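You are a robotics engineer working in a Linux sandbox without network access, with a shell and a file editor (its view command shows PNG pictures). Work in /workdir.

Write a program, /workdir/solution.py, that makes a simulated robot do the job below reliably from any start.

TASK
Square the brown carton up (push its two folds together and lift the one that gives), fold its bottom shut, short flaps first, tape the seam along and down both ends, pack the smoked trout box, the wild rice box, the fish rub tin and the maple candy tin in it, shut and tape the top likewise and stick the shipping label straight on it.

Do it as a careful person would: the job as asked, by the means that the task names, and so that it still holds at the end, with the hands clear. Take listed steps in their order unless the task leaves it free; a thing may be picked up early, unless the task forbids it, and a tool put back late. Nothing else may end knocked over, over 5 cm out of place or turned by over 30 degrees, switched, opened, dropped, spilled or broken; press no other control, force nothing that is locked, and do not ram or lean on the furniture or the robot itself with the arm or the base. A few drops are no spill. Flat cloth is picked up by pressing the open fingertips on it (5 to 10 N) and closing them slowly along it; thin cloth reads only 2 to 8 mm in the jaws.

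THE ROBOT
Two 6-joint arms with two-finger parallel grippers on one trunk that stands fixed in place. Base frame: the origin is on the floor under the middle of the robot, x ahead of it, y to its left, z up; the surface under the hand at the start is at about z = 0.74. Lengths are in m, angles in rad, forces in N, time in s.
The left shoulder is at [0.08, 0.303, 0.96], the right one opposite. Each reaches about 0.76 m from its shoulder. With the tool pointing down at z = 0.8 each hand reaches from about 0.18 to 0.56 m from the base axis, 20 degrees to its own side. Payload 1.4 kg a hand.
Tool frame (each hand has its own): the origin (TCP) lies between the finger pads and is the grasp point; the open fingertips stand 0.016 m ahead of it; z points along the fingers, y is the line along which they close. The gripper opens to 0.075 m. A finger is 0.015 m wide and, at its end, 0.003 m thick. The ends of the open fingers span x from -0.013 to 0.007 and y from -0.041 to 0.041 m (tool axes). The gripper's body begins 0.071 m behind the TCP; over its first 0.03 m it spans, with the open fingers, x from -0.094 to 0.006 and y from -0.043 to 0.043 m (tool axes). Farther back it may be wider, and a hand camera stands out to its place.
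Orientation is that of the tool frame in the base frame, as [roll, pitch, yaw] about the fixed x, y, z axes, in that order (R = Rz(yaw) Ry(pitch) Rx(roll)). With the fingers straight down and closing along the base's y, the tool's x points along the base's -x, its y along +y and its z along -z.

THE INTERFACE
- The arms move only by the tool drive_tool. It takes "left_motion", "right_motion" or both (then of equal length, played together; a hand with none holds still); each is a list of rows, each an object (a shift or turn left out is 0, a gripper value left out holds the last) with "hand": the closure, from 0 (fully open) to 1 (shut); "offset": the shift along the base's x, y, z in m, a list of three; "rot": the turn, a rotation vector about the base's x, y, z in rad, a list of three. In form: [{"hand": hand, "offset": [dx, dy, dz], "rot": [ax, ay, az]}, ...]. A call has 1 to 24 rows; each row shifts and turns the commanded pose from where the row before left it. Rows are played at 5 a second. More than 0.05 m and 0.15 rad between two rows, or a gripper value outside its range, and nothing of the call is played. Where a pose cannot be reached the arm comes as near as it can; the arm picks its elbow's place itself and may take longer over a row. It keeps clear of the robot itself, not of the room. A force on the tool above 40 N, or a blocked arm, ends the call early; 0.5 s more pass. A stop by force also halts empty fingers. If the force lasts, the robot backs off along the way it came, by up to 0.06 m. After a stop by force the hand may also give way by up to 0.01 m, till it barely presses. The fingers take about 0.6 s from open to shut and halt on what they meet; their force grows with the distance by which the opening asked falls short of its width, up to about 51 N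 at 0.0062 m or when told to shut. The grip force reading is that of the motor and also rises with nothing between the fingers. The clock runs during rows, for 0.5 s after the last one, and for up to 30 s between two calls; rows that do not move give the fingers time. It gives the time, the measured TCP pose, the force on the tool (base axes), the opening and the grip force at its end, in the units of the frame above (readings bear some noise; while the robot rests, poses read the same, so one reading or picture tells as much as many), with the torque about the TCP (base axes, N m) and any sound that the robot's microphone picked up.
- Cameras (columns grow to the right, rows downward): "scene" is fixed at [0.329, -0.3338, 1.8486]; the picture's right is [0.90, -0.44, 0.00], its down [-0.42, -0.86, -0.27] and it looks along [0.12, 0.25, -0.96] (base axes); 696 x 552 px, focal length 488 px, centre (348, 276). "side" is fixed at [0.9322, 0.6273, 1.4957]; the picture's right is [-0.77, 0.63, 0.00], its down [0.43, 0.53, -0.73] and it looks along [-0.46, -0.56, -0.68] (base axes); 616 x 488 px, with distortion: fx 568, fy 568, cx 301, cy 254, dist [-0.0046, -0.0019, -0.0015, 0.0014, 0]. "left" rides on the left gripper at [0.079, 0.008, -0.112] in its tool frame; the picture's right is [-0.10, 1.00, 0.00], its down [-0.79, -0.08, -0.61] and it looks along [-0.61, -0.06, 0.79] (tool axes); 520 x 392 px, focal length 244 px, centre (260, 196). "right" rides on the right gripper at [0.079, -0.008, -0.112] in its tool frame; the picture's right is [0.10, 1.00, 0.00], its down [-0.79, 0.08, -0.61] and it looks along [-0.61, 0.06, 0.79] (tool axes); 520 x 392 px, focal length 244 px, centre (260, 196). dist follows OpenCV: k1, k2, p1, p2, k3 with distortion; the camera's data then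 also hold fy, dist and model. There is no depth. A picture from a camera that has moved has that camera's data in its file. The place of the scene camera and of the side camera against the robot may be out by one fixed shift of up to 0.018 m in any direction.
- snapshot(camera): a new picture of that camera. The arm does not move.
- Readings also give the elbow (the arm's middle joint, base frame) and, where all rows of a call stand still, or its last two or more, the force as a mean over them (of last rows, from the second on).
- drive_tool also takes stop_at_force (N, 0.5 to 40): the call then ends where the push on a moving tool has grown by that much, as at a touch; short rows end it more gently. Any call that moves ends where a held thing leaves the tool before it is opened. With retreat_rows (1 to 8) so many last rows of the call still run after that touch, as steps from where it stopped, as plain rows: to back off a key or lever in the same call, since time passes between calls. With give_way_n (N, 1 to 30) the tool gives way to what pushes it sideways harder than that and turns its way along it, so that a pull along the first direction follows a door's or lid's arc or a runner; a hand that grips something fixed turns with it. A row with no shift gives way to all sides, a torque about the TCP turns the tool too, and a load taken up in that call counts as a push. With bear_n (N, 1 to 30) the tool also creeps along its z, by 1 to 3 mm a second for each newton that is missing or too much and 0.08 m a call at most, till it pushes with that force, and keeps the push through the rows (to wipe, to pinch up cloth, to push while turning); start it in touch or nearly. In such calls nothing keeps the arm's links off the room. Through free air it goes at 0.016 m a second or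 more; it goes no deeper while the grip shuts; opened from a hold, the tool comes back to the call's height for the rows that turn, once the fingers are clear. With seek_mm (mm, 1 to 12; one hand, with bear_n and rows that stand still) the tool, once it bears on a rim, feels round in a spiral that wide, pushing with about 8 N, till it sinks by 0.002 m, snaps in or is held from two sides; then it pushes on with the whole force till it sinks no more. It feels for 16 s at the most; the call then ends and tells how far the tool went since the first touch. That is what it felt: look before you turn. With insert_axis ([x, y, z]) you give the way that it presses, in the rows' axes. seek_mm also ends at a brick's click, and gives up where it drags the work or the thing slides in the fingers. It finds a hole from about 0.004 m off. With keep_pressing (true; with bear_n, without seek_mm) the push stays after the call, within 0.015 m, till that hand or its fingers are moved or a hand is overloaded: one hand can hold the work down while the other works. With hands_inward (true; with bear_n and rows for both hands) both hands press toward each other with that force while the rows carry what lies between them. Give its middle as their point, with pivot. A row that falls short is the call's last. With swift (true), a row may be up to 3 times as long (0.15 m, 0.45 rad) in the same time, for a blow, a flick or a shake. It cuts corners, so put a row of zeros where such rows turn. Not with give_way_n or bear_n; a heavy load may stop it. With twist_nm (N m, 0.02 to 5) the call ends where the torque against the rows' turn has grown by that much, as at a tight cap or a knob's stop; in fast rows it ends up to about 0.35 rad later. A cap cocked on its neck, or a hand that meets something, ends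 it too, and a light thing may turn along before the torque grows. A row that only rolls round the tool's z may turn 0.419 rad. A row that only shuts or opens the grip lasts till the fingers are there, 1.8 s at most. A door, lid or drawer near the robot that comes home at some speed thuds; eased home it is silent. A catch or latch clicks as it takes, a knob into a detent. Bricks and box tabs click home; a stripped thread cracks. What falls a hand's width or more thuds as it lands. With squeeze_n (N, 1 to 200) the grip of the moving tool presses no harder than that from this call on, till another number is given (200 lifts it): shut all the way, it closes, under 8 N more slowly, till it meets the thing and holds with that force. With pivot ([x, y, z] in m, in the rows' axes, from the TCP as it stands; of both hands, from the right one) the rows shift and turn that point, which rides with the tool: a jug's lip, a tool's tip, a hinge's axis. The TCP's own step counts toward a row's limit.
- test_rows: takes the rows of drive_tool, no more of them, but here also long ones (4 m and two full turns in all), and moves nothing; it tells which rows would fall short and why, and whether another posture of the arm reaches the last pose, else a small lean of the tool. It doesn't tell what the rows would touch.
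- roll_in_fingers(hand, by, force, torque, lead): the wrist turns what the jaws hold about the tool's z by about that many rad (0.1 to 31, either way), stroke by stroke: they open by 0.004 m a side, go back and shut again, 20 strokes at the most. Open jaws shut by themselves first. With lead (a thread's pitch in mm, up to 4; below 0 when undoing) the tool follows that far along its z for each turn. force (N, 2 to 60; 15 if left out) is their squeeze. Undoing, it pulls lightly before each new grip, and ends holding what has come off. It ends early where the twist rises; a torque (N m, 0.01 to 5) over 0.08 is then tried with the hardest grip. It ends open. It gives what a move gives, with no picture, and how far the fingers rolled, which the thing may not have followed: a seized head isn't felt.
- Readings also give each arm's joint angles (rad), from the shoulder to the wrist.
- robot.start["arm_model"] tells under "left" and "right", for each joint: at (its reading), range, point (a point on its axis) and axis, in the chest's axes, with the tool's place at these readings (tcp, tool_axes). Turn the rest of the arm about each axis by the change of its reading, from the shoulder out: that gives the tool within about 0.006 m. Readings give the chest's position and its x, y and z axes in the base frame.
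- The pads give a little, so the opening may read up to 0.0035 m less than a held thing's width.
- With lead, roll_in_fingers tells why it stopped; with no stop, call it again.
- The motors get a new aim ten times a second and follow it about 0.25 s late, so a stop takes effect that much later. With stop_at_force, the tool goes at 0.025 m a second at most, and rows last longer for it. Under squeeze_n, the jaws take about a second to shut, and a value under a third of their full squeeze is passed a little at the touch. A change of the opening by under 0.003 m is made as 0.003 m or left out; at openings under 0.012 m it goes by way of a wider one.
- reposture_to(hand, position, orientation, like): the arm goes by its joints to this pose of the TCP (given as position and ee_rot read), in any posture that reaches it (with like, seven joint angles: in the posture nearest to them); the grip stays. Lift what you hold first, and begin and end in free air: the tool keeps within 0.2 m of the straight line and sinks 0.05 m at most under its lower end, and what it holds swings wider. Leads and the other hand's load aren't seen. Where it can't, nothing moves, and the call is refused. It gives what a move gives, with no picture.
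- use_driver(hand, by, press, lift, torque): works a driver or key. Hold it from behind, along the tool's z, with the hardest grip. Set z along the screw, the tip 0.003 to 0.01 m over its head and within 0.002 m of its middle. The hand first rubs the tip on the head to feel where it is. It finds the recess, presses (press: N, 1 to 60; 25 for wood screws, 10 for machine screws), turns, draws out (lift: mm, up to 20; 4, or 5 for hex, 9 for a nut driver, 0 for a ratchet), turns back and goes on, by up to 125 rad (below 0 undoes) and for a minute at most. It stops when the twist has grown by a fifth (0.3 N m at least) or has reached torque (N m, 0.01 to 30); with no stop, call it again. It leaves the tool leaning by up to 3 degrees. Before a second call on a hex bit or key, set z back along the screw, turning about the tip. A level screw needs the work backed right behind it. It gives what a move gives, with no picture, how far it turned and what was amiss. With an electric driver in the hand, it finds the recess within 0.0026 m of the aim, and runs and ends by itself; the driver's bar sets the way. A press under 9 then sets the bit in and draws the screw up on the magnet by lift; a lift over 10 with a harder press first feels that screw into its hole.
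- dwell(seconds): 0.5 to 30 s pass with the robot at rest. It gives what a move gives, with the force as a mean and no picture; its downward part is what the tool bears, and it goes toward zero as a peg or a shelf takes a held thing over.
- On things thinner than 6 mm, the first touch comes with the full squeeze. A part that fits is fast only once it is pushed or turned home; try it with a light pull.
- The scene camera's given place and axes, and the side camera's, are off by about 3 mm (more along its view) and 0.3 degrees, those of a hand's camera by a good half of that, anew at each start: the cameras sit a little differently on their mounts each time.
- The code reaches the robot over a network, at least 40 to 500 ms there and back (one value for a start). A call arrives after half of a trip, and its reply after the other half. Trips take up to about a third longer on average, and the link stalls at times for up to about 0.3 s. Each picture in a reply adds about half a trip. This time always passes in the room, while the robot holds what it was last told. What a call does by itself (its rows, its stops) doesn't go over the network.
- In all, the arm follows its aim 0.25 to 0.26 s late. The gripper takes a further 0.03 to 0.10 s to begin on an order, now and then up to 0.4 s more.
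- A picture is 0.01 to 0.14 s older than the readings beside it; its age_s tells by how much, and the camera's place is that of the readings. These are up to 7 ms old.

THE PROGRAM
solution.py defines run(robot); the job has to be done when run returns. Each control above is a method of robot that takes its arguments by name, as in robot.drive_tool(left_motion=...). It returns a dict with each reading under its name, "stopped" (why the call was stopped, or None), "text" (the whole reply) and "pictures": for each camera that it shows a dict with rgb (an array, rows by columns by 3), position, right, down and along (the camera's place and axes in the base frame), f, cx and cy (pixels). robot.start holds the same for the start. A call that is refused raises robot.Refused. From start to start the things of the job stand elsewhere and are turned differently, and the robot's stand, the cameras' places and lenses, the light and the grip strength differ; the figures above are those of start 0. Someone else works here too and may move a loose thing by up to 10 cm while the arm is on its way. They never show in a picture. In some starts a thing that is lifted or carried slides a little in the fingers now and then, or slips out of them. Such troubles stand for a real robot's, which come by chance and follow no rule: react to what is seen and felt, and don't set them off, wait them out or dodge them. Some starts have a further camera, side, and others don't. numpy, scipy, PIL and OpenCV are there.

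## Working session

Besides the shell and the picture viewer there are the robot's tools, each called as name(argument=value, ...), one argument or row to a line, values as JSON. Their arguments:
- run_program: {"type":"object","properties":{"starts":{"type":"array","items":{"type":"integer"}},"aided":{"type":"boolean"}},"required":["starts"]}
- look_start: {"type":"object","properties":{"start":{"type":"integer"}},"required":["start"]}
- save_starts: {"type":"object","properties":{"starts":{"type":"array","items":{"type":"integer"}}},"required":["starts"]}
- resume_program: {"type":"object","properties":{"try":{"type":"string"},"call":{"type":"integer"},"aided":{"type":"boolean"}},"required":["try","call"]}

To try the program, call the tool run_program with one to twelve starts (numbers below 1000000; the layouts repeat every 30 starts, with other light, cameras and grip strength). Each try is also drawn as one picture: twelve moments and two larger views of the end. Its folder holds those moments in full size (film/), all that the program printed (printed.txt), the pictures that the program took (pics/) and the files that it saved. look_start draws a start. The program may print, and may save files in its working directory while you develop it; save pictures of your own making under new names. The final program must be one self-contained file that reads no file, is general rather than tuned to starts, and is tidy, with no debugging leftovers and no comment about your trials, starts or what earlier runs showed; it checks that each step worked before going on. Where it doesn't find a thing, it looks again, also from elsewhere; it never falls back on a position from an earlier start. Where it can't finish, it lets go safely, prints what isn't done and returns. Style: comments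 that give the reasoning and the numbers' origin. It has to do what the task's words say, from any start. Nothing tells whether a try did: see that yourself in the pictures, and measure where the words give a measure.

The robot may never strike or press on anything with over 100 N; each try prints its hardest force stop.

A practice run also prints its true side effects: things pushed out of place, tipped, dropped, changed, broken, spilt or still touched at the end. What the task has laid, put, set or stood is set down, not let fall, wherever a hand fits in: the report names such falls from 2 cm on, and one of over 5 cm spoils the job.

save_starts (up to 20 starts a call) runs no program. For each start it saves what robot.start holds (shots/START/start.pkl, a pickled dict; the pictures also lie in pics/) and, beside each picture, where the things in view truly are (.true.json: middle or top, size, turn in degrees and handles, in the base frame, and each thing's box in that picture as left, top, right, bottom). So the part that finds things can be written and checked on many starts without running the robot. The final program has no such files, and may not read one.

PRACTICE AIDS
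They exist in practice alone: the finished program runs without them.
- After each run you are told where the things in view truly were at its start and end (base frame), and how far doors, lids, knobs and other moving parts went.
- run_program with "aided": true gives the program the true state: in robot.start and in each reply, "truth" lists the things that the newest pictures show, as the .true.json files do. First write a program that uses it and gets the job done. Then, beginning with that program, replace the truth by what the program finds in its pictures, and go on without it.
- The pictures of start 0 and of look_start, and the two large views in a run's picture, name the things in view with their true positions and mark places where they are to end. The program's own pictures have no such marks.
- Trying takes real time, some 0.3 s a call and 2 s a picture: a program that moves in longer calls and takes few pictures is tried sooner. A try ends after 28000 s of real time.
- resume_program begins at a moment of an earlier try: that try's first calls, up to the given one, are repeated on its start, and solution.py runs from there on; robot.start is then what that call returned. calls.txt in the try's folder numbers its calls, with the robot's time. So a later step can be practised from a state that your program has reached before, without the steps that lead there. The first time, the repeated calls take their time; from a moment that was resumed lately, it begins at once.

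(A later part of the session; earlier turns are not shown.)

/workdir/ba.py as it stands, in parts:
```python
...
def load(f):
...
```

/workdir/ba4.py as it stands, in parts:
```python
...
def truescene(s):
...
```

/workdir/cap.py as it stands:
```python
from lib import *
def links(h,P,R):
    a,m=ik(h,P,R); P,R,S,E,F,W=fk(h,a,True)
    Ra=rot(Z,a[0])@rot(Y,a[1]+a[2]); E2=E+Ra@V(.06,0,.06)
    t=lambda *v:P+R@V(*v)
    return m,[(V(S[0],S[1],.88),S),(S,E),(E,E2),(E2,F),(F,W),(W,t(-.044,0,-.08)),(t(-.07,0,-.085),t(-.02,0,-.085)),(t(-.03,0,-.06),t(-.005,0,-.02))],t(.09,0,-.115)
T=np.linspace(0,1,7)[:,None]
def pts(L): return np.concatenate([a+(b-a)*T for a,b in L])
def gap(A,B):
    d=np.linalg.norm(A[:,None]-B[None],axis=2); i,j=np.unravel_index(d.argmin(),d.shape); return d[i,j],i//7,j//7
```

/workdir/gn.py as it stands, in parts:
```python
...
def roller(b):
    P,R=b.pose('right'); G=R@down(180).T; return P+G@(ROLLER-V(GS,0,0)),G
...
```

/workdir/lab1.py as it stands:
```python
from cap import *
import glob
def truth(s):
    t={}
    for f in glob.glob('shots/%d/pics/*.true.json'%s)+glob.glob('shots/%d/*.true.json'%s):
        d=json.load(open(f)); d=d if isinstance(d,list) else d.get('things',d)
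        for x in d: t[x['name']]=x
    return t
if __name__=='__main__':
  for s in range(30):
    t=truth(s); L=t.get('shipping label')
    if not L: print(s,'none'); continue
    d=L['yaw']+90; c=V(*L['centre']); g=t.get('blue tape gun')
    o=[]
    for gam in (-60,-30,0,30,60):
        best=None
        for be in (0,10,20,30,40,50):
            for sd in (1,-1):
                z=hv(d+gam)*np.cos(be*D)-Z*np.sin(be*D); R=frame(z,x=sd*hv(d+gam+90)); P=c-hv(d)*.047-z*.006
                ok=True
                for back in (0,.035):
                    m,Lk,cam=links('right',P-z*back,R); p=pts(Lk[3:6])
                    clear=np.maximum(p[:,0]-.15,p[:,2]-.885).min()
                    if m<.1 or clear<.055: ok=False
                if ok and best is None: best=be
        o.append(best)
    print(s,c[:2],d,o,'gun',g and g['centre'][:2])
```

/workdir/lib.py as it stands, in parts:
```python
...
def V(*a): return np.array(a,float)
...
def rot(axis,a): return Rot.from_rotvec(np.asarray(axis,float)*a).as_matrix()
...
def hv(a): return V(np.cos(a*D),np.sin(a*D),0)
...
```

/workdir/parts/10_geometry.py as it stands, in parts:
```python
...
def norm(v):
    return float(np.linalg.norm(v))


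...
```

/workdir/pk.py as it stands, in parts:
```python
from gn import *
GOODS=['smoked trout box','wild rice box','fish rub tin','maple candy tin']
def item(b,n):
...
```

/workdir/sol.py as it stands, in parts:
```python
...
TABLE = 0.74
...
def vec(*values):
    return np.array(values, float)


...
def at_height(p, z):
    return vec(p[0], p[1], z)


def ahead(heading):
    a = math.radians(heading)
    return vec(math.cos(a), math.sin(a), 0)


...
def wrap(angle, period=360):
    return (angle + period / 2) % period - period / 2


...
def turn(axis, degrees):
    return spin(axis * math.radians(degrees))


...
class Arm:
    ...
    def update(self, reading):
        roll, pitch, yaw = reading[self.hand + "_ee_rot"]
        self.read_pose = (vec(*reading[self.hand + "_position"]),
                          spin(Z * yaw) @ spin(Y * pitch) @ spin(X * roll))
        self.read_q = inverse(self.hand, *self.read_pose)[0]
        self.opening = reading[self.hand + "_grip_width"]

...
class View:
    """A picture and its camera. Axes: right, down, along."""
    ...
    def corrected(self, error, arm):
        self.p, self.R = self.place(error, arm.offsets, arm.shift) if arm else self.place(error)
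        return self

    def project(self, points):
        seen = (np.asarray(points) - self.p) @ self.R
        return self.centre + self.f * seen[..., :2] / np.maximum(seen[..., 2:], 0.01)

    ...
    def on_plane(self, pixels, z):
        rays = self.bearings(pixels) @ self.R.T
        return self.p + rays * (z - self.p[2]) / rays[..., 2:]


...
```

View /workdir/v/m.png

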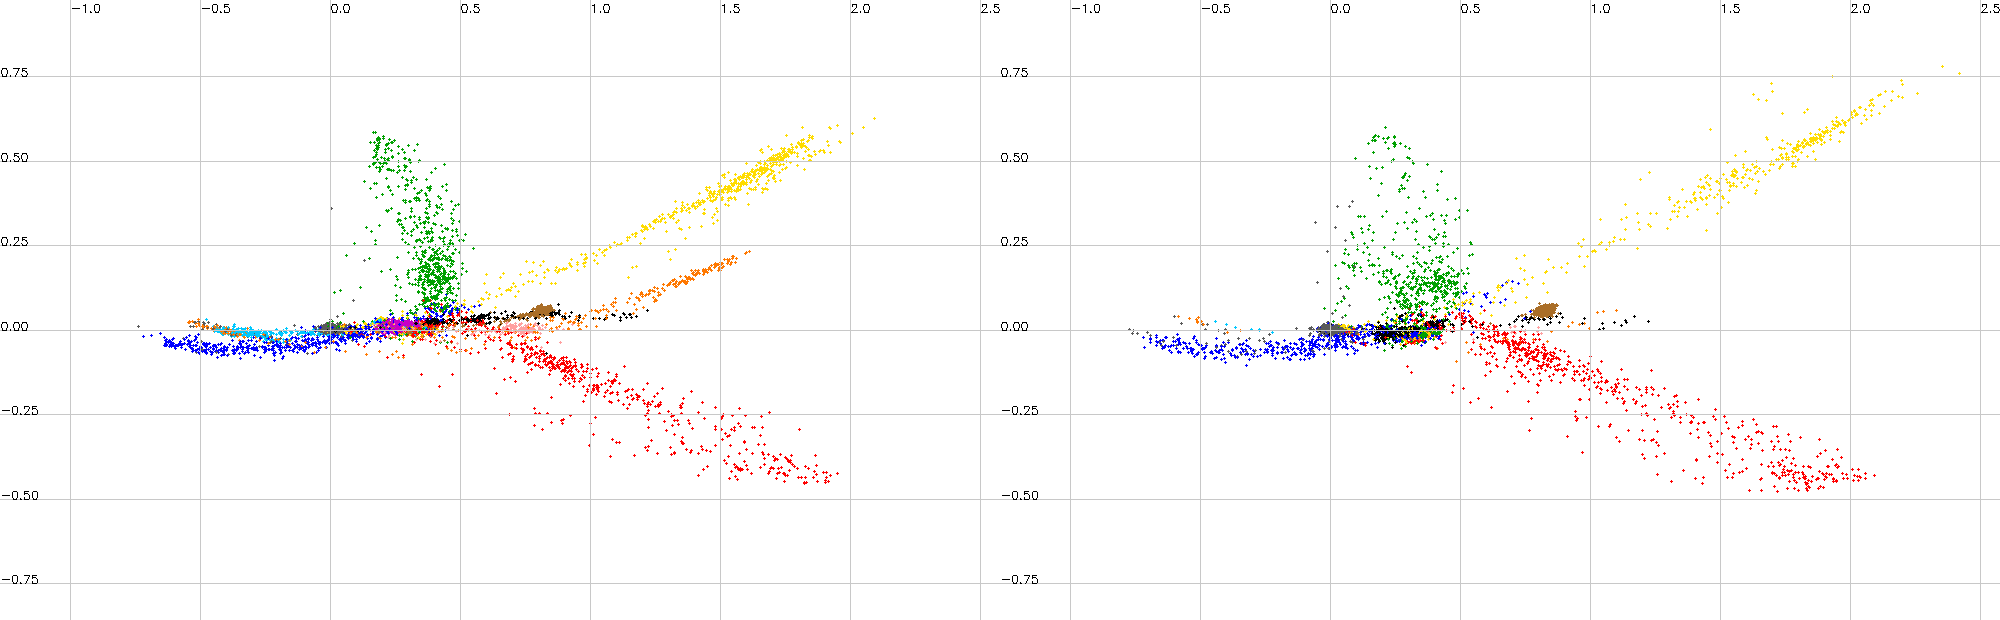

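```bash
cd /workdir; cat > /tmp/m.py <<'E'
from lib import *
from lab1 import truth
ims=[]
for s,cam in ((8,'scene'),(8,'right'),(8,'left'),(11,'scene')):
    im=cv2.imread('shots/%d/pics/000_%s.png'%(s,cam)); im=cv2.resize(im,(800,620)); ims.append(im)
cv2.imwrite('v/m.png',np.vstack([np.hstack(ims[:2]),np.hstack(ims[2:])]))
for s in range(30):
    T=truth(s); c=T['brown carton']; g=T.get('blue tape gun')
    if not g: print(s,'no gun'); continue
    h=c['yaw']+90; ce=V(*c['centre'])-.08*hv(h+90); H=V(*g['handles'][0])
    def d(p): q=abs(rot(Z,-h*D)@(p-ce))[:2]-[.13,.19]; return np.linalg.norm(np.maximum(q,0))+min(q.max(),0)
    print(s,ce[:2].round(2),h,c['tilt'],'gun',H[:2],g['yaw'],g['tilt'],'dist handle %.3f roll %.3f'%(d(H+hv(g['yaw'])*.02),d(H+rot(Z,g['yaw']*D)@V(.121,.019,0))-.055))
E
./py /tmp/m.py
```

```text
0 [0.47 0.01] -10.0 0 gun [ 0.415 -0.299] -8.0 0 dist handle 0.123 roll 0.046
1 [ 0.45 -0.07] -35.0 0 gun [ 0.426 -0.345] -10.0 0 dist handle 0.048 roll 0.052
2 [ 0.46 -0.08] 13.0 0 gun [ 0.312 -0.398] 1.0 0 dist handle 0.109 roll 0.034
3 [0.34 0.08] 9.0 0 gun [ 0.337 -0.222] 1.0 0 dist handle 0.106 roll 0.046
4 no gunTraceback (most recent call last):
  File "/tmp/m.py", line 8, in <module>
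    T=truth(s); c=T['brown carton']; g=T.get('blue tape gun')
                  ~^^^^^^^^^^^^^^^^
KeyError: 'brown carton'
```

View /workdir/v/m.png

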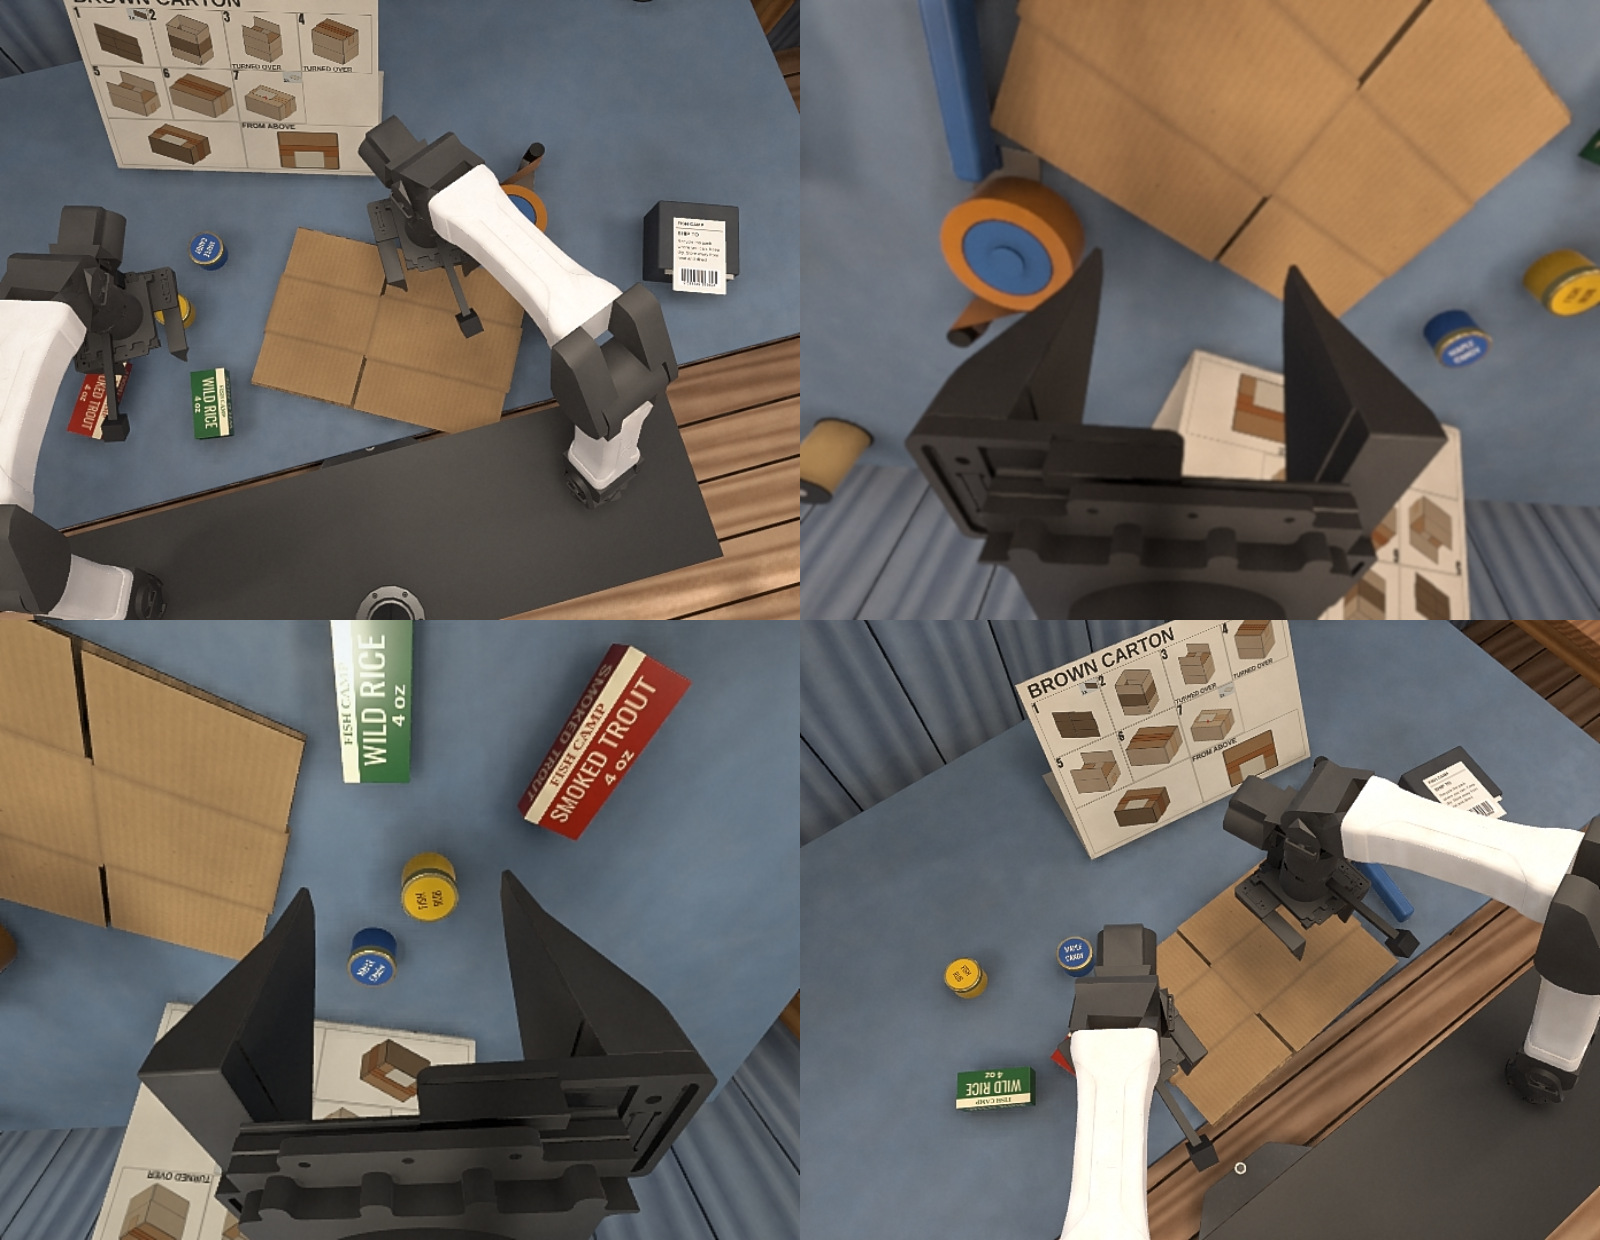

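```bash
cd /workdir; cat > parts/40_vision.py <<'E'
# ---------------------------------------------------------------- finding things

# Where a thing is: its reference point on the table and its heading.
Place = namedtuple("Place", "p heading")
Good = namedtuple("Good", "name colour length width height")
TROUT = Good("smoked trout box", "red", 0.12, 0.052, 0.028)
RICE = Good("wild rice box", "green", 0.10, 0.05, 0.036)
FISH_RUB = Good("fish rub tin", "yellow", 0.053, 0.053, 0.039)
MAPLE = Good("maple candy tin", "blue", 0.053, 0.053, 0.039)
GOODS = (TROUT, RICE, FISH_RUB, MAPLE)

# The carton: half its length and width, the height of its walls, the depth of its flaps.
HALF_L, HALF_W, WALL, FLAP = 0.11, 0.08, 0.101, 0.08
FLAT_HALF = (WALL / 2 + FLAP, HALF_L + HALF_W)

# The gun lying on its side, from its handle's middle, with x towards the roller.
GUN_AXIS = TABLE + 0.029
ROLL, ROLLER = vec(0.121, 0.019, 0), vec(0.226, -0.040, 0)
LABEL_HEIGHT = TABLE + 0.075


class Colours:
    """A view's colours against the blue table's, which takes out the cast and the exposure."""

    def __init__(self, view):
        logs = np.log(cv2.GaussianBlur(view.rgb.astype(np.float32), (0, 0), 0.7) + 8)
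        x, y = np.meshgrid(np.linspace(0.33, 0.75, 40), np.linspace(-0.62, 0.62, 100))
        table = sample(logs, view.project(np.stack([x, y, 0 * x + TABLE], -1))).reshape(-1, 3)
        table = table[(table[:, 2] - table[:, 0] > 0.1) & (table[:, 0] > math.log(50))]
        logs -= np.median(table, 0) if len(table) else np.median(logs, (0, 1))
        warm, light = logs[..., 0] - logs[..., 2], logs.mean(-1)
        green = logs[..., 1] - (logs[..., 0] + logs[..., 2]) / 2
        self.warm, self.light = warm, light
        # Each bound lies between the two colours that it parts. Grey is at a warmth of 0.25.
        self.table = (np.abs(warm) < 0.13) & (np.abs(green) < 0.06) & (np.abs(light + 0.15) < 0.45)
        self.blue = warm < -0.22
        self.red = (warm > 0.7) & (green < -0.08)
        self.green = (green > 0.2) & (warm < 0.6)
        self.yellow = (warm > 1.1) & (green > 0.22 * warm)
        self.orange = (warm > 1.1) & (green > 0.04) & ~self.yellow
        self.brown = (warm > 0.62) & (warm < 1.1) & (np.abs(green - 0.05) < 0.07)
        self.white = (light > 0.33) & (warm < 0.48)
        self.dark = (light < -0.45) & (warm > -0.22) & (warm < 0.55)


def sample(image, pixels):
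    pixels = pixels.astype(np.float32)
    return cv2.remap(image.astype(np.float32), pixels[..., 0], pixels[..., 1], cv2.INTER_LINEAR)


def block(half_x, half_y, bottom, top):
    return np.array(list(itertools.product((-half_x, half_x), (-half_y, half_y), (bottom, top))))


def drum(radius, bottom, top):
    return np.array([at_height(ahead(a) * radius, z) for a in range(0, 360, 24) for z in (bottom, top)])


def is_tin(good):
    return good.length == good.width


def shape_of(good):
    """A shape is a list of convex solids, each given by its corners."""
    if is_tin(good):
        return [drum(good.width / 2, 0, good.height)]
    return [block(good.length / 2, good.width / 2, 0, good.height)]


GUN_SHAPE = [block(0.065, 0.012, 0.018, 0.04), drum(0.055, 0.005, 0.053) + ROLL]
LABEL_SHAPE = [block(0.057, 0.038, LABEL_HEIGHT - TABLE, LABEL_HEIGHT - TABLE)]
FLAT_SHAPE = [block(*FLAT_HALF, 0.001, 0.01)]


def placed(shape, x, y, heading):
    R = turn(Z, heading)
    return [solid @ R.T + (x, y, TABLE) for solid in shape]


def outline(view, solids):
    """The solids' picture: a window of the view, and how much of each pixel in it they cover."""
    pixels = [np.clip(view.project(solid), -2000, 2000) for solid in solids]
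    size = view.rgb.shape[1::-1]
    low = np.clip(np.vstack(pixels).min(0) - 1, 0, np.subtract(size, 1)).astype(int)
    high = np.clip(np.vstack(pixels).max(0) + 3, low + 1, size).astype(int)
    mask = np.zeros((high - low)[::-1], np.uint8)
    for corners in pixels:
        cv2.fillConvexPoly(mask, cv2.convexHull(((corners - low) * 16).astype(np.int32)), 255, cv2.LINE_AA, 4)
    return np.s_[low[1]:high[1], low[0]:high[0]], mask * np.float32(1 / 255)


def covered(view, image, solids):
    window, mask = outline(view, solids)
    return float((image[window] * mask).sum())


def share(view, image, solids):
    """The mean of an image over the solids, counting what is outside the view as nothing."""
    whole = max(cv2.contourArea(cv2.convexHull(view.project(solid).astype(np.float32))) for solid in solids)
    return covered(view, image, solids) / max(outline(view, solids)[1].sum(), whole, 1)


def climb(score, start, steps, halvings=5):
    """Pattern search for a maximum, in ever smaller steps."""
    best, value = np.array(start, float), score(start)
    for size in 0.5 ** np.arange(halvings):
        for _ in range(30):
            before = value
            for step in np.vstack([np.diag(steps), -np.diag(steps)]) * size:
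                trial = score(best + step)
                if trial > value:
                    best, value = best + step, trial
            if value == before:
                break
    return best, value


def fit_shape(view, evidence, shape, seed, headings):
    """The place near seed where the shape covers most evidence, tried from several headings."""
    evidence = cv2.GaussianBlur(evidence.astype(np.float32), (0, 0), 1.0)

    def score(pose):
        return covered(view, evidence, placed(shape, *pose))

    starts = sorted(((*seed(heading)[:2], heading) for heading in headings), key=score)[-2:]
    (x, y, heading), _ = max((climb(score, start, (0.008, 0.008, 6)) for start in starts), key=lambda r: r[1])
    return Place(vec(x, y, TABLE), heading)


def blobs(view, mask, z, least, gap=0.012):
    """The middles at height z of a mask's patches on the table, largest first. least is in m2."""
    pixel = norm(view.p - view.on_plane(view.centre, z)) / view.f
    near = cv2.dilate(mask.astype(np.uint8), np.ones((int(gap / pixel) + 1,) * 2, np.uint8))
    count, labels = cv2.connectedComponents(near)
    rows, columns = np.nonzero(mask)
    points = view.on_plane(np.c_[columns, rows], z)
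    inside = (np.abs(points[:, 0] - 0.5) < 0.33) & (np.abs(points[:, 1]) < 0.8)
    points, labels = points[inside], labels[rows, columns][inside]
    areas = np.bincount(labels, (np.linalg.norm(points - view.p, axis=1) / view.f) ** 2, count)
    return [points[labels == k].mean(0) for k in np.argsort(-areas) if areas[k] > least]


def spot_good(view, good):
    colours = Colours(view)
    own = getattr(colours, good.colour)
    if good is MAPLE:  # the gun's handle and hub are blue too, but lie by its orange roll
        gun = spot_gun(view)
        if gun:
            window, mask = outline(view, placed([s * (1.1, 1.5, 1) for s in GUN_SHAPE], *gun.p[:2], gun.heading))
            own[window] &= mask == 0
    # The print and the lid's rim count a little; what belongs to other things counts against.
    evidence = np.where(own, 1, np.where(colours.table | colours.brown, -1, np.where(colours.dark, 0, 0.6)))
    shape = shape_of(good)
    for middle in blobs(view, own, TABLE + good.height * 0.8, 0.0003)[:3]:
        place = fit_shape(view, evidence, shape, lambda _: middle, [0] if is_tin(good) else range(0, 180, 15))
        solids = placed(shape, *place.p[:2], place.heading)
        if share(view, own, solids) > 0.2 and share(view, evidence, solids) > 0.45:
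            return place
    return None


def spot_gun(view):
    colours = Colours(view)
    evidence = np.where(colours.orange | colours.blue, 1, np.where(colours.table, -1, 0))
    for middle in blobs(view, colours.orange, GUN_AXIS + 0.015, 0.002, gap=0.004)[:3]:
        place = fit_shape(view, evidence, GUN_SHAPE, lambda h: middle - turn(Z, h) @ ROLL, range(-180, 180, 6))
        if min(share(view, evidence, [solid]) for solid in placed(GUN_SHAPE, *place.p[:2], place.heading)) > 0.4:
            return place
    return None


def spot_label(view):
    """Its heading points along it away from the robot: the end that stands out is the near one."""
    colours = Colours(view)
    for middle in blobs(view, colours.white, LABEL_HEIGHT, 0.003, gap=0.004)[:6]:
        # Close the print, which is thinner than 12 mm.
        size = int(0.012 * view.f / norm(middle - view.p)) // 2 * 2 + 1
        paper = cv2.morphologyEx(colours.white.astype(np.uint8), cv2.MORPH_CLOSE, np.ones((size, size), np.uint8))
        place = fit_shape(view, paper * 2.0 - 1, LABEL_SHAPE, lambda _: middle, range(-90, 90, 15))
        inner, outer = (placed([LABEL_SHAPE[0] * (k, k, 1)], *place.p[:2], place.heading) for k in (1, 1.4))
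        # It is the one white patch of its size that has the black feeder around it.
        if share(view, paper, inner) > 0.8 and share(view, paper, outer) < 0.62 and share(view, colours.dark, outer) > 0.15:
            return Place(place.p, wrap(place.heading, 180))
    return None


def spot_flat(view):
    """The flat carton's middle, headed so that its short upper panel is on the left."""
    colours = Colours(view)
    evidence = np.where(colours.brown, 1, np.where(colours.table, -1, 0))
    # The floor is brown too, so keep to where the table is on both sides.
    rows, columns = np.nonzero(cv2.erode(colours.table.astype(np.uint8), np.ones((5, 5), np.uint8)))
    on_table = np.zeros(colours.table.shape, np.uint8)
    cv2.fillConvexPoly(on_table, cv2.convexHull(np.c_[columns, rows].astype(np.int32)), 1)
    evidence = evidence * on_table
    solid = cv2.erode((colours.brown & (on_table > 0)).astype(np.uint8), np.ones((7, 7), np.uint8)) > 0
    for middle in blobs(view, solid, TABLE + 0.01, 0.02)[:2]:
        place = fit_shape(view, evidence, FLAT_SHAPE, lambda _: middle, range(-90, 90, 10))
        if share(view, evidence, placed(FLAT_SHAPE, *place.p[:2], place.heading)) > 0.5:
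            # The slots between the upper flaps are dark lines 0.03 m to the left of the middle.
            def slots(heading):
                grid = np.array([[(x, y, 0.01) for x in (-0.115, -0.1, -0.085, -0.07, 0.07, 0.085, 0.1, 0.115)]
                                 for y in np.arange(0.02, 0.041, 0.001)])
                lines = sample(colours.light, view.project(placed([grid], *place.p[:2], heading)[0]))
                return (lines - np.median(lines, 0)).mean(1).min()

            return Place(place.p, wrap(min((place.heading, place.heading + 180), key=slots)))
    return None


E
./mk; cat > /tmp/t.py <<'E'
import sol,pickle,glob,time,sys,os
from sol import *
from ba4 import truescene
from lab1 import truth
T0=pickle.load(open('truth0.pkl','rb'))
def tr(s):
    t={k['name']:k for k in (T0[s] if isinstance(T0[s],list) else T0[s].values())}; t.update(truth(s)); return t
def test(s,v):
    t0=time.time(); T=tr(s); o='%2d'%s
    def cmp(n,pl,p,h,per):
        if pl is None: return ' %s %-12s'%(n,'none')
        e=(pl.p-p)[:2]*1e3; return ' %s %4d%4d%4d'%(n,*e.round(),round(wrap(pl.heading-h,per)) if per else 0)
    for g in GOODS:
        t=T.get(g.name)
        o+=cmp(g.name[0],spot_good(v,g),vec(*t['centre']),t['yaw'],0 if is_tin(g) else 180) if t else ' '*15
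    t=T.get('blue tape gun'); o+=cmp('G',spot_gun(v),vec(*t['handles'][0]),t['yaw'],360) if t else ' '*15
    t=T.get('shipping label'); o+=cmp('L',spot_label(v),vec(*t['centre']),t['yaw']+90,360) if t else ' '*15
    t=T.get('brown carton'); o+=cmp('C',spot_flat(v),vec(*t['centre'])-.08*ahead(t['yaw']+180),t['yaw']+90,360) if t else ''
    print(o,'%.1fs'%(time.time()-t0))
if __name__=='__main__':
  for f in sorted(glob.glob('runs/080*/cal.pkl')):
    s=int(f.split('start')[1].split('/')[0]); v=View(pickle.load(open(f,'rb'))[0][1],None); v.corrected(truescene(s)[0],None); test(s,v)
  for s in range(30):
    v=View(pickle.load(open('shots/%d/start.pkl'%s,'rb'))['pictures']['scene'],None)
    try: v.corrected(truescene(s)[0],None)
    except Exception: pass
    test(s,v)
E
./py /tmp/t.py
```

```text
13 s    1   1  -1 w    1   1   0 f    1   0   0 m   -1   0   0 G   10   1   3 L none         C    0   0   0 1.0s
17 s   -1   0   0 w    1   0   0 f   -1   0   0 m    1   0   0                L none         C    0  -1   0 0.9s
 2 s    0   1   0 w   -1   2   0 f    0   0   0 m none         G   10  -2   3 L    1  -3   0 C    0  -2   1 1.6s
23 s   -1   0   0 w   -1   1   0 f   -1   0   0 m    0   2   0 G    9  -3   3 L none         C    1  -1   0 1.1s
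28 s    0   1   0 w    1   1   0 f    0   0   0 m none         G   10   0   3 L none         C   -1  -1   0 0.5s
 5 s   -1   0   0 w    0   0   1 f   -1   0   0 m  165-418   0 G   99-586 154 L none         0.9s
 0 s    3  -3   4 w none         f    0   2   0 m   19-593   0 G none         L none         C    1   1   0 0.6s
 1 s   -1   0   0 w    1  -1   0 f    0  -1   0 m  120-658   0 G none         L none         C   -3  -2   0 0.5s
 2 s    0   1   0 w   -1   2   0 f    0   0   0 m none         G   10  -2   3 L    5  -4  -1 C    0  -2   1 0.6s
 3 s    0   0   0 w none         f none         m    0   1   0 G none         L none         C   -1   1   0 0.7s
 4 s   -1   1   0 w    1   1   0 f    0   0   0 m none                        L none         C    1  -1   1 0.5s
 5 s   -1   0   0 w   -6   0  -9 f none         m  165-417   0 G  105-584 160 L none         1.0s
 6 s    0   0   0 w    1   0   0 f   -1   0   0 m    1   0   0 G none         L none         C    1  -2   1 1.3s
 7 s   -1   1   0 w    1   0   0 f   -2  -1   0 m  155-625   0                L none         C   -1  -2   0 1.3s
 8 s    0   0   0 w    1   0   0 f none         m    1   0   0 G none         L none         C   -2  -1   0 0.6s
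 9 s    0   1   0 w    2   0   0 f    0   0   0 m  220-655   0                L none         0.5s
10 s none         w    0   2   0 f   -1  -1   0 m   -1   0   0 G   10   1   3 L none         C    0   0   0 0.6s
11 s none         w    1   0   1 f   -1   0   0 m    1  -1   0                L none         C   -2  -1   0 0.5s
12 s   -2  -2   0 w    0   1   0 f   -1   1   0 m none                        L -279 309  43 C    0   0   0 0.5s
13 s    1   1  -1 w none         f none         m   -1  -1   0 G   11   1   3 L none         C    0  -1   0 0.6s
14 s    1   0   1 w    1   0   0 f    1   0   0 m none         G   11  -1   2 L none         C    1   0   1 0.6s
15 s   -2   1   1 w   -1   2   0 f    0   1   0 m none         G    9   2   3 L none         0.4s
16 s    0   0   0 w    2   0  -1 f    0   1   0 m none         G   13  -3   3 L none         C    0  -1   0 0.5s
17 s none         w   -1  -2  -1 f   -1   0   0 m    1   0   0                L none         C    0  -1   0 0.5s
18 s    0   0   0 w    1   1   0 f    0   0   0 m none         G   11   2   2 L none         C    0  -1-180 0.5s
19 s    0   1   0 w    2   0   0 f    0   1   0 m  -83-568   0 G none         L none         C    0  -2   1 0.6s
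20 s   -1   1   0 w    1   1   0 f    0   0   0 m    0   1   0 G   14  -3   3 L none         C    0  -2   0 0.4s
21 s none         w   -1   2   0 f   -1   0   0 m none         G    9   4   3 L none         C    1   1   0 0.5s
22 s    0  -1   0 w    1  -1   1 f    0   0   0 m -107-600   0                L none         C   -1   0   0 1.0s
23 s   -1   0   0 w   -5   2  -4 f   -1   0   0 m    0   2   0 G    9  -3   3 L none         C    0  -1   0 1.0s
24 s    0   0  -1 w none         f    0  -1   0 m none         G   11   2   2 L none         C   -1  -1   0 1.2s
25 s    0   1  -1 w    0   2  -1 f none         m -161-463   0 G none         L none         C    0  -2   1 1.5s
26 s   -1   2   0 w none         f    0   0   0 m    0   1   0 G   11   0   3 L none         C    1   0   1 1.0s
27 s none         w    2   1   0 f    0   1   0 m    1   2   0                L none         C   -1   0   0 1.1s
28 s    0   1   0 w    1   1   0 f    0   0   0 m  -26-527   0 G none         L none         C   -1  -2   0 1.0s
29 s none         w   -1   1  -1 f    0   0   0 m    0   1   0 G   10   0   3 L none         C    0  -1   0 1.2s
```

```bash
cd /workdir; cat > vis.py <<'E'
from sol import *
def classmap(v):
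    c=Colours(v); o=np.full(v.rgb.shape,128,np.uint8)
    for n,col in (('table',(170,150,130)),('brown',(60,110,160)),('blue',(255,0,0)),('red',(0,0,255)),('green',(0,200,0)),('yellow',(0,255,255)),('orange',(0,140,255)),('white',(255,255,255)),('dark',(0,0,0))): o[getattr(c,n)]=col
    return o
def ortho(v,z,x0,x1,y0,y1,res,img=None):
    x,y=np.meshgrid(np.arange(x1,x0,-res),np.arange(y1,y0,-res),indexing='ij'); uv=v.project(np.stack([x,y,0*x+z],-1)).astype(np.float32)
    return cv2.remap(v.rgb[:,:,::-1].copy() if img is None else img,uv[...,0],uv[...,1],cv2.INTER_CUBIC)
def draw(v,im,solids,col=(0,255,0),k=1,o=(0,0)):
    for s in solids: cv2.polylines(im,[cv2.convexHull((((v.project(s)-o+.5)*k-.5)*16).astype(np.int32))],True,col,1,cv2.LINE_AA,4)
def sheet(ims,cols,name='v/m.png'):
    H=max(i.shape[0] for i in ims);W=max(i.shape[1] for i in ims); o=np.zeros((H*((len(ims)+cols-1)//cols),W*cols,3),np.uint8)
    for k,i in enumerate(ims): o[k//cols*H:k//cols*H+i.shape[0],k%cols*W:k%cols*W+i.shape[1]]=i
    cv2.imwrite('/workdir/'+name,o)
E
cat > /tmp/m.py <<'E'
import sys; sys.path.insert(0,'/tmp')
from t import *
from vis import *
ims=[]
for s in (2,5,28):
    v=View(pickle.load(open('runs/080_start%d/cal.pkl'%s,'rb'))[0][1],None); v.corrected(truescene(s)[0],None); ims.append(classmap(v)[:,:640])
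    c=Colours(v); T=tr(s)
    for n,z in (('shipping label',.815),('maple candy tin',.779)):
        g=np.array([[vec(*T[n]['centre'][:2],z)+(a,b,0) for a in np.linspace(-.018,.018,9) for b in np.linspace(-.018,.018,9)]]); uv=v.project(g)
        print(s,n,np.percentile(sample(c.warm,uv),(5,25,50,75,95)).round(2),np.percentile(sample(c.light,uv),(5,25,50,75,95)).round(2))
for s in (13,23,2):
    v=View(pickle.load(open('runs/080_start%d/cal.pkl'%s,'rb'))[0][1],None); v.corrected(truescene(s)[0],None); g=tr(s)['blue tape gun']
    x,y=np.meshgrid(np.arange(-.08,.25,.00052),np.arange(.1,-.08,-.00052)); P=np.stack([x,y,0*x+.011],-1)@turn(Z,g['yaw']).T+g['handles'][0]; uv=v.project(P).astype(np.float32)
    im=cv2.remap(v.rgb[:,:,::-1].copy(),uv[...,0],uv[...,1],cv2.INTER_CUBIC)
    for a in np.arange(-.06,.25,.02):
        for b in np.arange(-.06,.1,.02): cv2.circle(im,(int((a+.08)/.00052),int((.1-b)/.00052)),3 if abs(a)+abs(b)<1e-6 else 1,(0,255,255),-1)
    ims.append(im); print(turn(Z,-g['yaw'])@(v.p-g['handles'][0]))
sheet(ims,3)
E
./py /tmp/m.py
```

```text
2 shipping label [0.28 0.3  0.32 0.33 0.34] [0.47 0.55 0.64 0.68 0.7 ]
2 maple candy tin [-0.56 -0.45 -0.31 -0.09  0.1 ] [-0.29 -0.26 -0.18  0.05  0.29]
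5 shipping label [0.27 0.29 0.3  0.32 0.33] [0.5  0.59 0.65 0.7  0.72]
5 maple candy tin [-0.38 -0.3  -0.14  0.05  0.22] [-0.1  -0.05  0.06  0.3   0.46]
28 shipping label [0.33 0.34 0.34 0.35 0.35] [0.51 0.58 0.66 0.7  0.72]
28 maple candy tin [-0.52 -0.39 -0.19  0.1   0.32] [-0.17 -0.15 -0.01  0.21  0.44]
[-0.3211  0.1399  1.4246]
[0.1516 0.4059 1.0919]
[-0.1493  0.2849  1.1314]
```

View /workdir/v/m.png

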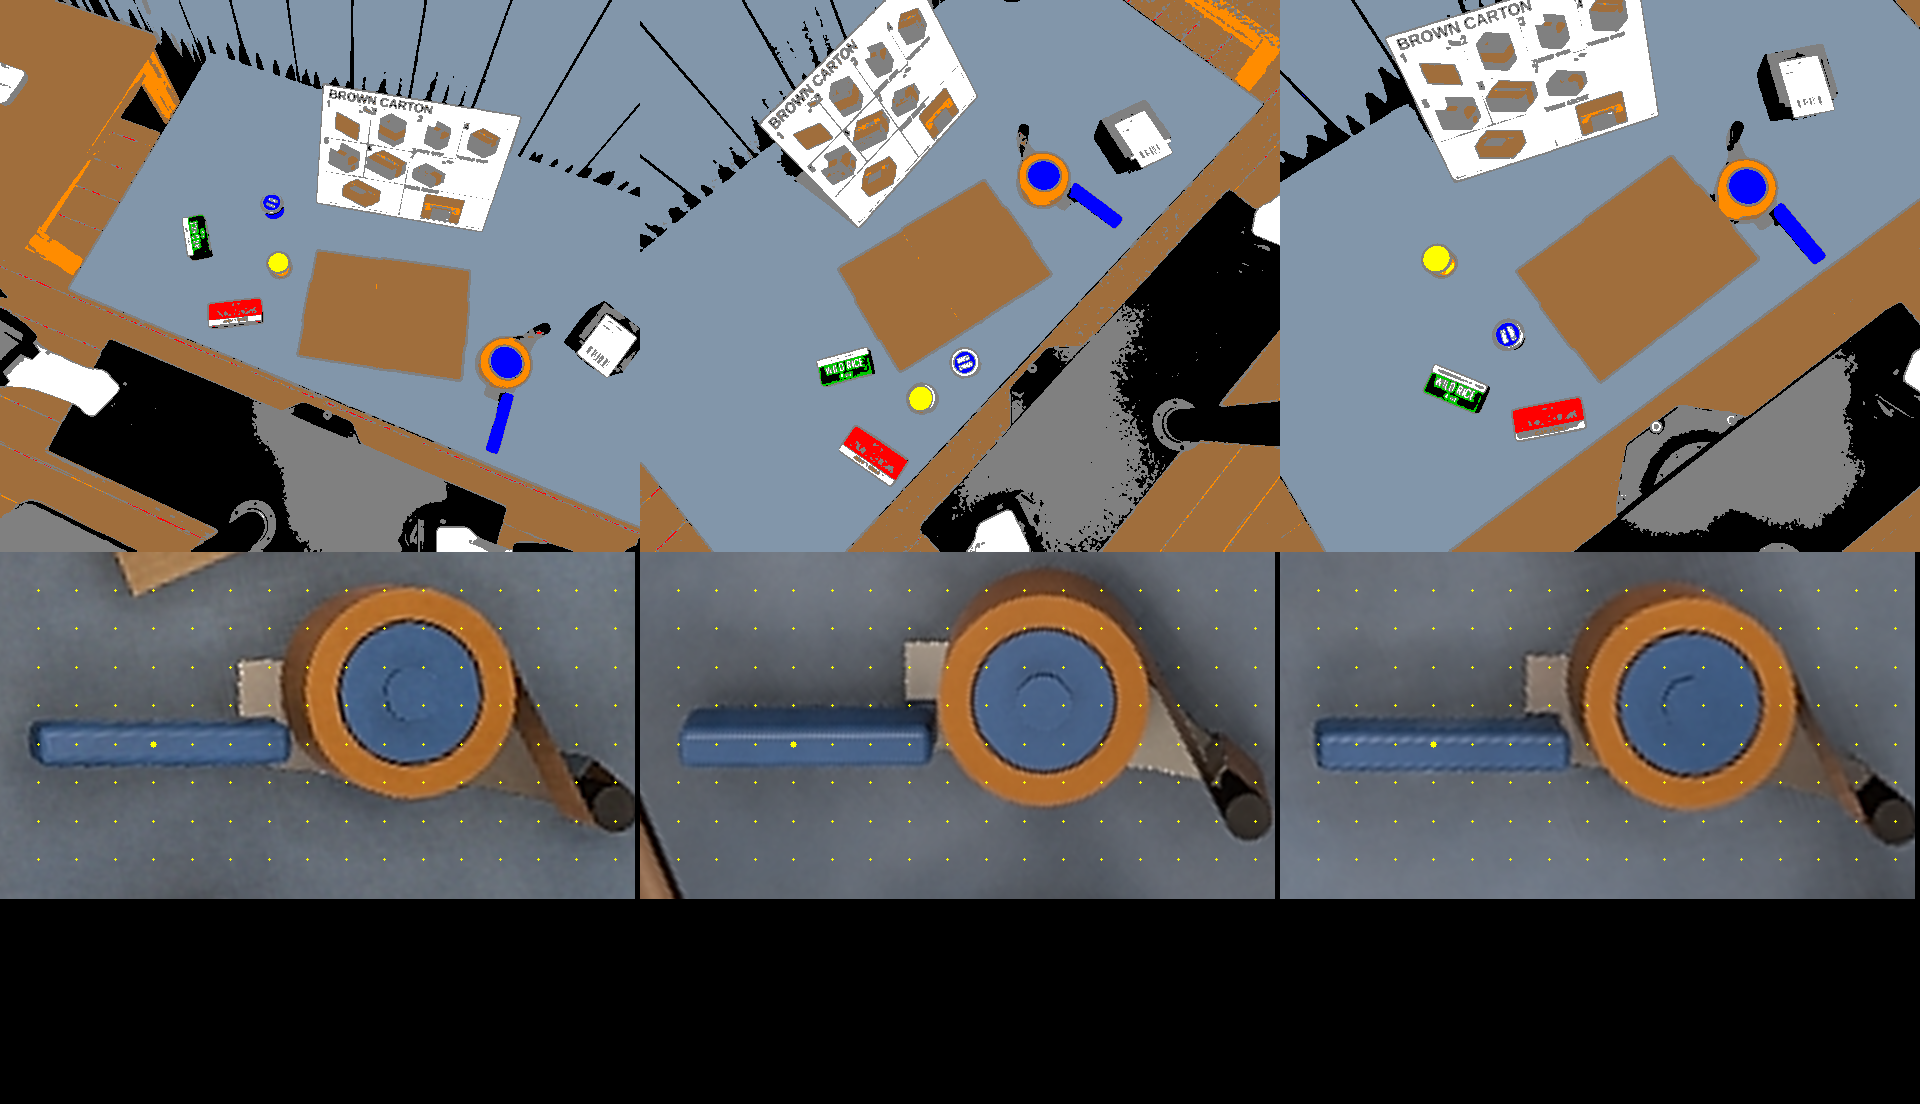

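```bash
cd /workdir; python3 - <<'E'
p='parts/40_vision.py'; s=open(p).read()
s=s.replace("vec(0.121, 0.019, 0), vec(0.226, -0.040, 0)","vec(0.131, 0.027, 0), vec(0.238, -0.033, 0)")
s=s.replace("block(0.065, 0.012, 0.018, 0.04), drum","block(0.066, 0.012, 0.016, 0.042) + X * 0.005, drum")
s=s.replace("""        self.table = (np.abs(warm) < 0.13) & (np.abs(green) < 0.06) & (np.abs(light + 0.15) < 0.45)
""","""        table = (np.abs(warm) < 0.13) & (np.abs(green) < 0.06) & (np.abs(light + 0.15) < 0.45)
        # White print on blue blends to the table's colour, but only in thin lines.
        self.table = cv2.morphologyEx(table.astype(np.uint8), cv2.MORPH_OPEN, np.ones((4, 4), np.uint8)) > 0
""".replace("(4, 4)","(5, 5)"))
s=s.replace("self.dark = (light < -0.45) & (warm > -0.22) & (warm < 0.55)","self.dark = (light < -0.1) & (warm > 0.1) & (warm < 0.5) & (np.abs(green) < 0.08)")
a=s.index("    if good is MAPLE:"); b=s.index("    # The print and the lid")
s=s[:a]+s[b:]
s=s.replace("""[:3]:
        place = fit_shape(view, evidence, shape, lambda""","""[:4]:
        place = fit_shape(view, evidence, shape, lambda""")
s=s.replace("""        if share(view, own, solids) > 0.2 and share(view, evidence, solids) > 0.45:
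            return place
""","""        around = placed([shape[0] * (1.7, 1.7, 1)], *place.p[:2], place.heading)
        # The gun's handle and hub are blue too, but the blue runs on past a tin's rim.
        alone = covered(view, own, around) < 1.3 * covered(view, own, solids)
        if alone and share(view, own, solids) > 0.15 and share(view, evidence, solids) > 0.5:
            return place
""")
s=s.replace("share(view, paper, outer) < 0.62 and share(view, colours.dark, outer) > 0.15","share(view, paper, outer) < 0.65 and share(view, colours.dark, outer) > 0.12")
open(p,'w').write(s)
E
./mk; ./py /tmp/t.py | cut -c1-3,49-
```

```text
13 m  -76-515   0 G    1   0   0 L   -1   0   0 C    0   0   0 1.1s
17 m  -87-564   0                L    0  -1   0 C    0  -1   0 1.0s
 2 m -157-654   0 G    1  -3   0 L    1  -3   0 C    0  -2   1 0.7s
23 m -143-598   0 G    0   0   0 L    0  -1   0 C    1  -1   0 0.5s
28 m  -29-525   0 G    1   0   1 L    0   0   0 C   -1  -2   0 0.5s
 5 m  164-418   0 G  109-589 152 L    0  -1   0 0.4s
 0 m   19-593   0 G    2   0   0 L   -1   0   0 C    1   1   0 0.5s
 1 m  120-658   0 G none         L   -1   0   1 C   -3  -2   0 0.5s
 2 m -157-654   0 G    1  -2   0 L    5  -4  -1 C    0  -2   1 0.6s
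 3 m    0   1   0 G none         L    0  -1   0 C   -1   1   0 0.5s
 4 m   -8-631   0                L    0  -1   0 C    1  -1   1 0.8s
 5 m  165-417   0 G  110-585 158 L   -1   0   0 1.0s
 6 m    1   0   0 G none         L none         C    1  -2   1 1.0s
 7 m  154-625   0                L   -1   0   0 C   -1  -2   0 0.7s
 8 m    1   0   0 G none         L    0  -1   0 C   -2  -1   0 1.1s
 9 m  220-655   0                L    0   0   0 0.7s
10 m  -39-532   0 G    2   0   0 L    0   0   0 C    0   0   0 1.0s
11 m   -2  -2   0                L none         C   -2  -1   0 1.1s
12 m   44-531   0                L    0   0   0 C    0   0   0 0.8s
13 m  -75-514   0 G    0   1   0 L   -1   0   0 C    0  -1   0 1.1s
14 m  -93-362   0 G    2  -2   0 L   -1   0   0 C    1   0   1 1.1s
15 m  -70-607   0 G    0  -1   0 L   -1   0   0 0.7s
16 m none         G    1  -3   0 L none         C    0  -1   0 0.6s
17 m  -87-564   0                L    0  -1   0 C    0  -1   0 0.5s
18 m  -36-571   0 G    3   0  -1 L  328 565 -60 C    0  -1-180 0.6s
19 m  -82-570   0 G none         L    0   0   0 C    0  -2   1 0.6s
20 m  140-598   0 G    4  -4   0 L none         C    0  -2   0 0.5s
21 m   75-600   0 G    1   0   0 L    0  -1   0 C    1   1   0 0.5s
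22 m -107-601   0                L    0   0   0 C   -1   0   0 0.9s
23 m -145-598   0 G    0   0   0 L    0   0   0 C    0  -1   0 0.9s
24 m  -37-504   0 G    3   0  -1 L    0  -1   0 C   -1  -2   0 1.1s
25 m -161-463   0 G none         L   541060  24 C    0  -2   1 1.2s
26 m    0   1   0 G    2   0   0 L    0   0   0 C    0   0   1 1.2s
27 m   77-702   0                L    0  -1   0 C   -2   0   0 0.9s
28 m  -20-539   0 G none         L    1   0   0 C   -1  -2   0 1.0s
29 m    0   1   0 G    1   0   0 L -275 348  48 C    0  -1   0 1.0s
```

```bash
cd /workdir; python3 - <<'E'
p='parts/40_vision.py'; s=open(p).read()
s=s.replace("""        # The gun's handle and hub are blue too, but the blue runs on past a tin's rim.
        alone = covered(view, own, around) < 1.3 * covered(view, own, solids)
        if alone and""","""        # The gun is blue too: its handle runs on past a tin's rim, and its hub lies in the roll.
        gun = good is MAPLE and (covered(view, own, around) > 1.3 * covered(view, own, solids)
                                 or share(view, colours.orange, around) > 0.12)
        if not gun and""")
s=s.replace("""        # It is the one white patch of its size that has the black feeder around it.
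        if share(view, paper, inner) > 0.8 and share(view, paper, outer) < 0.65 and share(view, colours.dark, outer) > 0.12:
""","""        # It is the one white patch of just its size that has the black feeder around it.
        if (share(view, paper, inner) > 0.85 and covered(view, paper, outer) < 1.12 * covered(view, paper, inner)
                and share(view, colours.dark, outer) > 0.12):
""")
open(p,'w').write(s)
E
./mk; ./py /tmp/t.py | cut -c1-3,49-; ./py -c "
import sys; sys.path.insert(0,'/tmp')
from t import *
print(tr(5)['blue tape gun'])"
```

```text
13 m   -1   0   0 G    1   0   0 L   -1   0   0 C    0   0   0 1.0s
17 m    1   0   0                L    0  -1   0 C    0  -1   0 0.9s
 2 m   -1  -1   0 G    1  -3   0 L    1  -3   0 C    0  -2   1 1.0s
23 m    0   2   0 G    0   0   0 L    0  -1   0 C    1  -1   0 0.5s
28 m    2   0   0 G    1   0   1 L    0   0   0 C   -1  -2   0 1.0s
 5 m    1  -2   0 G  109-589 152 L    0  -1   0 0.4s
 0 m   -1   1   0 G    2   0   0 L   -1   0   0 C    1   1   0 1.2s
 1 m    1   1   0 G none         L   -1   0   1 C   -3  -2   0 1.1s
 2 m   -1  -1   0 G    1  -2   0 L none         C    0  -2   1 1.2s
 3 m    0   1   0 G none         L    0  -1   0 C   -1   1   0 0.8s
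 4 m    0   1   0                L    0  -1   0 C    1  -1   1 0.9s
 5 m    1  -2   0 G  110-585 158 L   -1   0   0 0.7s
 6 m    1   0   0 G none         L none         C    1  -2   1 1.0s
 7 m none                        L   -1   0   0 C   -1  -2   0 0.6s
 8 m    1   0   0 G none         L    0  -1   0 C   -2  -1   0 0.7s
 9 m   -2  -5   0                L    0   0   0 0.5s
10 m   -1   0   0 G    2   0   0 L    0   0   0 C    0   0   0 1.2s
11 m   -2  -2   0                L none         C   -2  -1   0 1.0s
12 m   -3   1   0                L    0   0   0 C    0   0   0 0.8s
13 m   -1  -1   0 G    0   1   0 L   -1   0   0 C    0  -1   0 0.5s
14 m    2   0   0 G    2  -2   0 L   -1   0   0 C    1   0   1 0.5s
15 m    0   2   0 G    0  -1   0 L   -1   0   0 0.4s
16 m none         G    1  -3   0 L none         C    0  -1   0 1.1s
17 m    1   0   0                L    0  -1   0 C    0  -1   0 0.9s
18 m    0   1   0 G    3   0  -1 L    0   0   0 C    0  -1-180 0.7s
19 m    1   1   0 G none         L    0   0   0 C    0  -2   1 0.6s
20 m    0   0   0 G    4  -4   0 L none         C    0  -2   0 1.0s
21 m    0   2   0 G    1   0   0 L    0  -1   0 C    1   1   0 1.2s
22 m none                        L    0   0   0 C   -1   0   0 0.8s
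23 m    0   1   0 G    0   0   0 L    0   0   0 C    0  -1   0 1.0s
24 m   -1   0   0 G    3   0  -1 L    0  -1   0 C   -1  -2   0 0.6s
25 m   -1   1   0 G none         L   -1  -1   0 C    0  -2   1 1.0s
26 m    0   1   0 G    2   0   0 L    0   0   0 C    0   0   1 0.9s
27 m    1   2   0                L    0  -1   0 C   -2   0   0 1.0s
28 m    2   0   0 G none         L    1   0   0 C   -1  -2   0 1.1s
29 m    0   1   0 G    1   0   0 L   -1   0   0 C    0  -1   0 1.2s
{'name': 'blue tape gun', 'centre': [0.431, -0.237, 0.769], 'size': [0.307, 0.125, 0.058], 'yaw': 3.0, 'tilt': 0, 'foot_top_z': [0.74, 0.798], 'handles': [[0.338, -0.26, 0.769]], 'box': [0, 197, 18, 253]}
```

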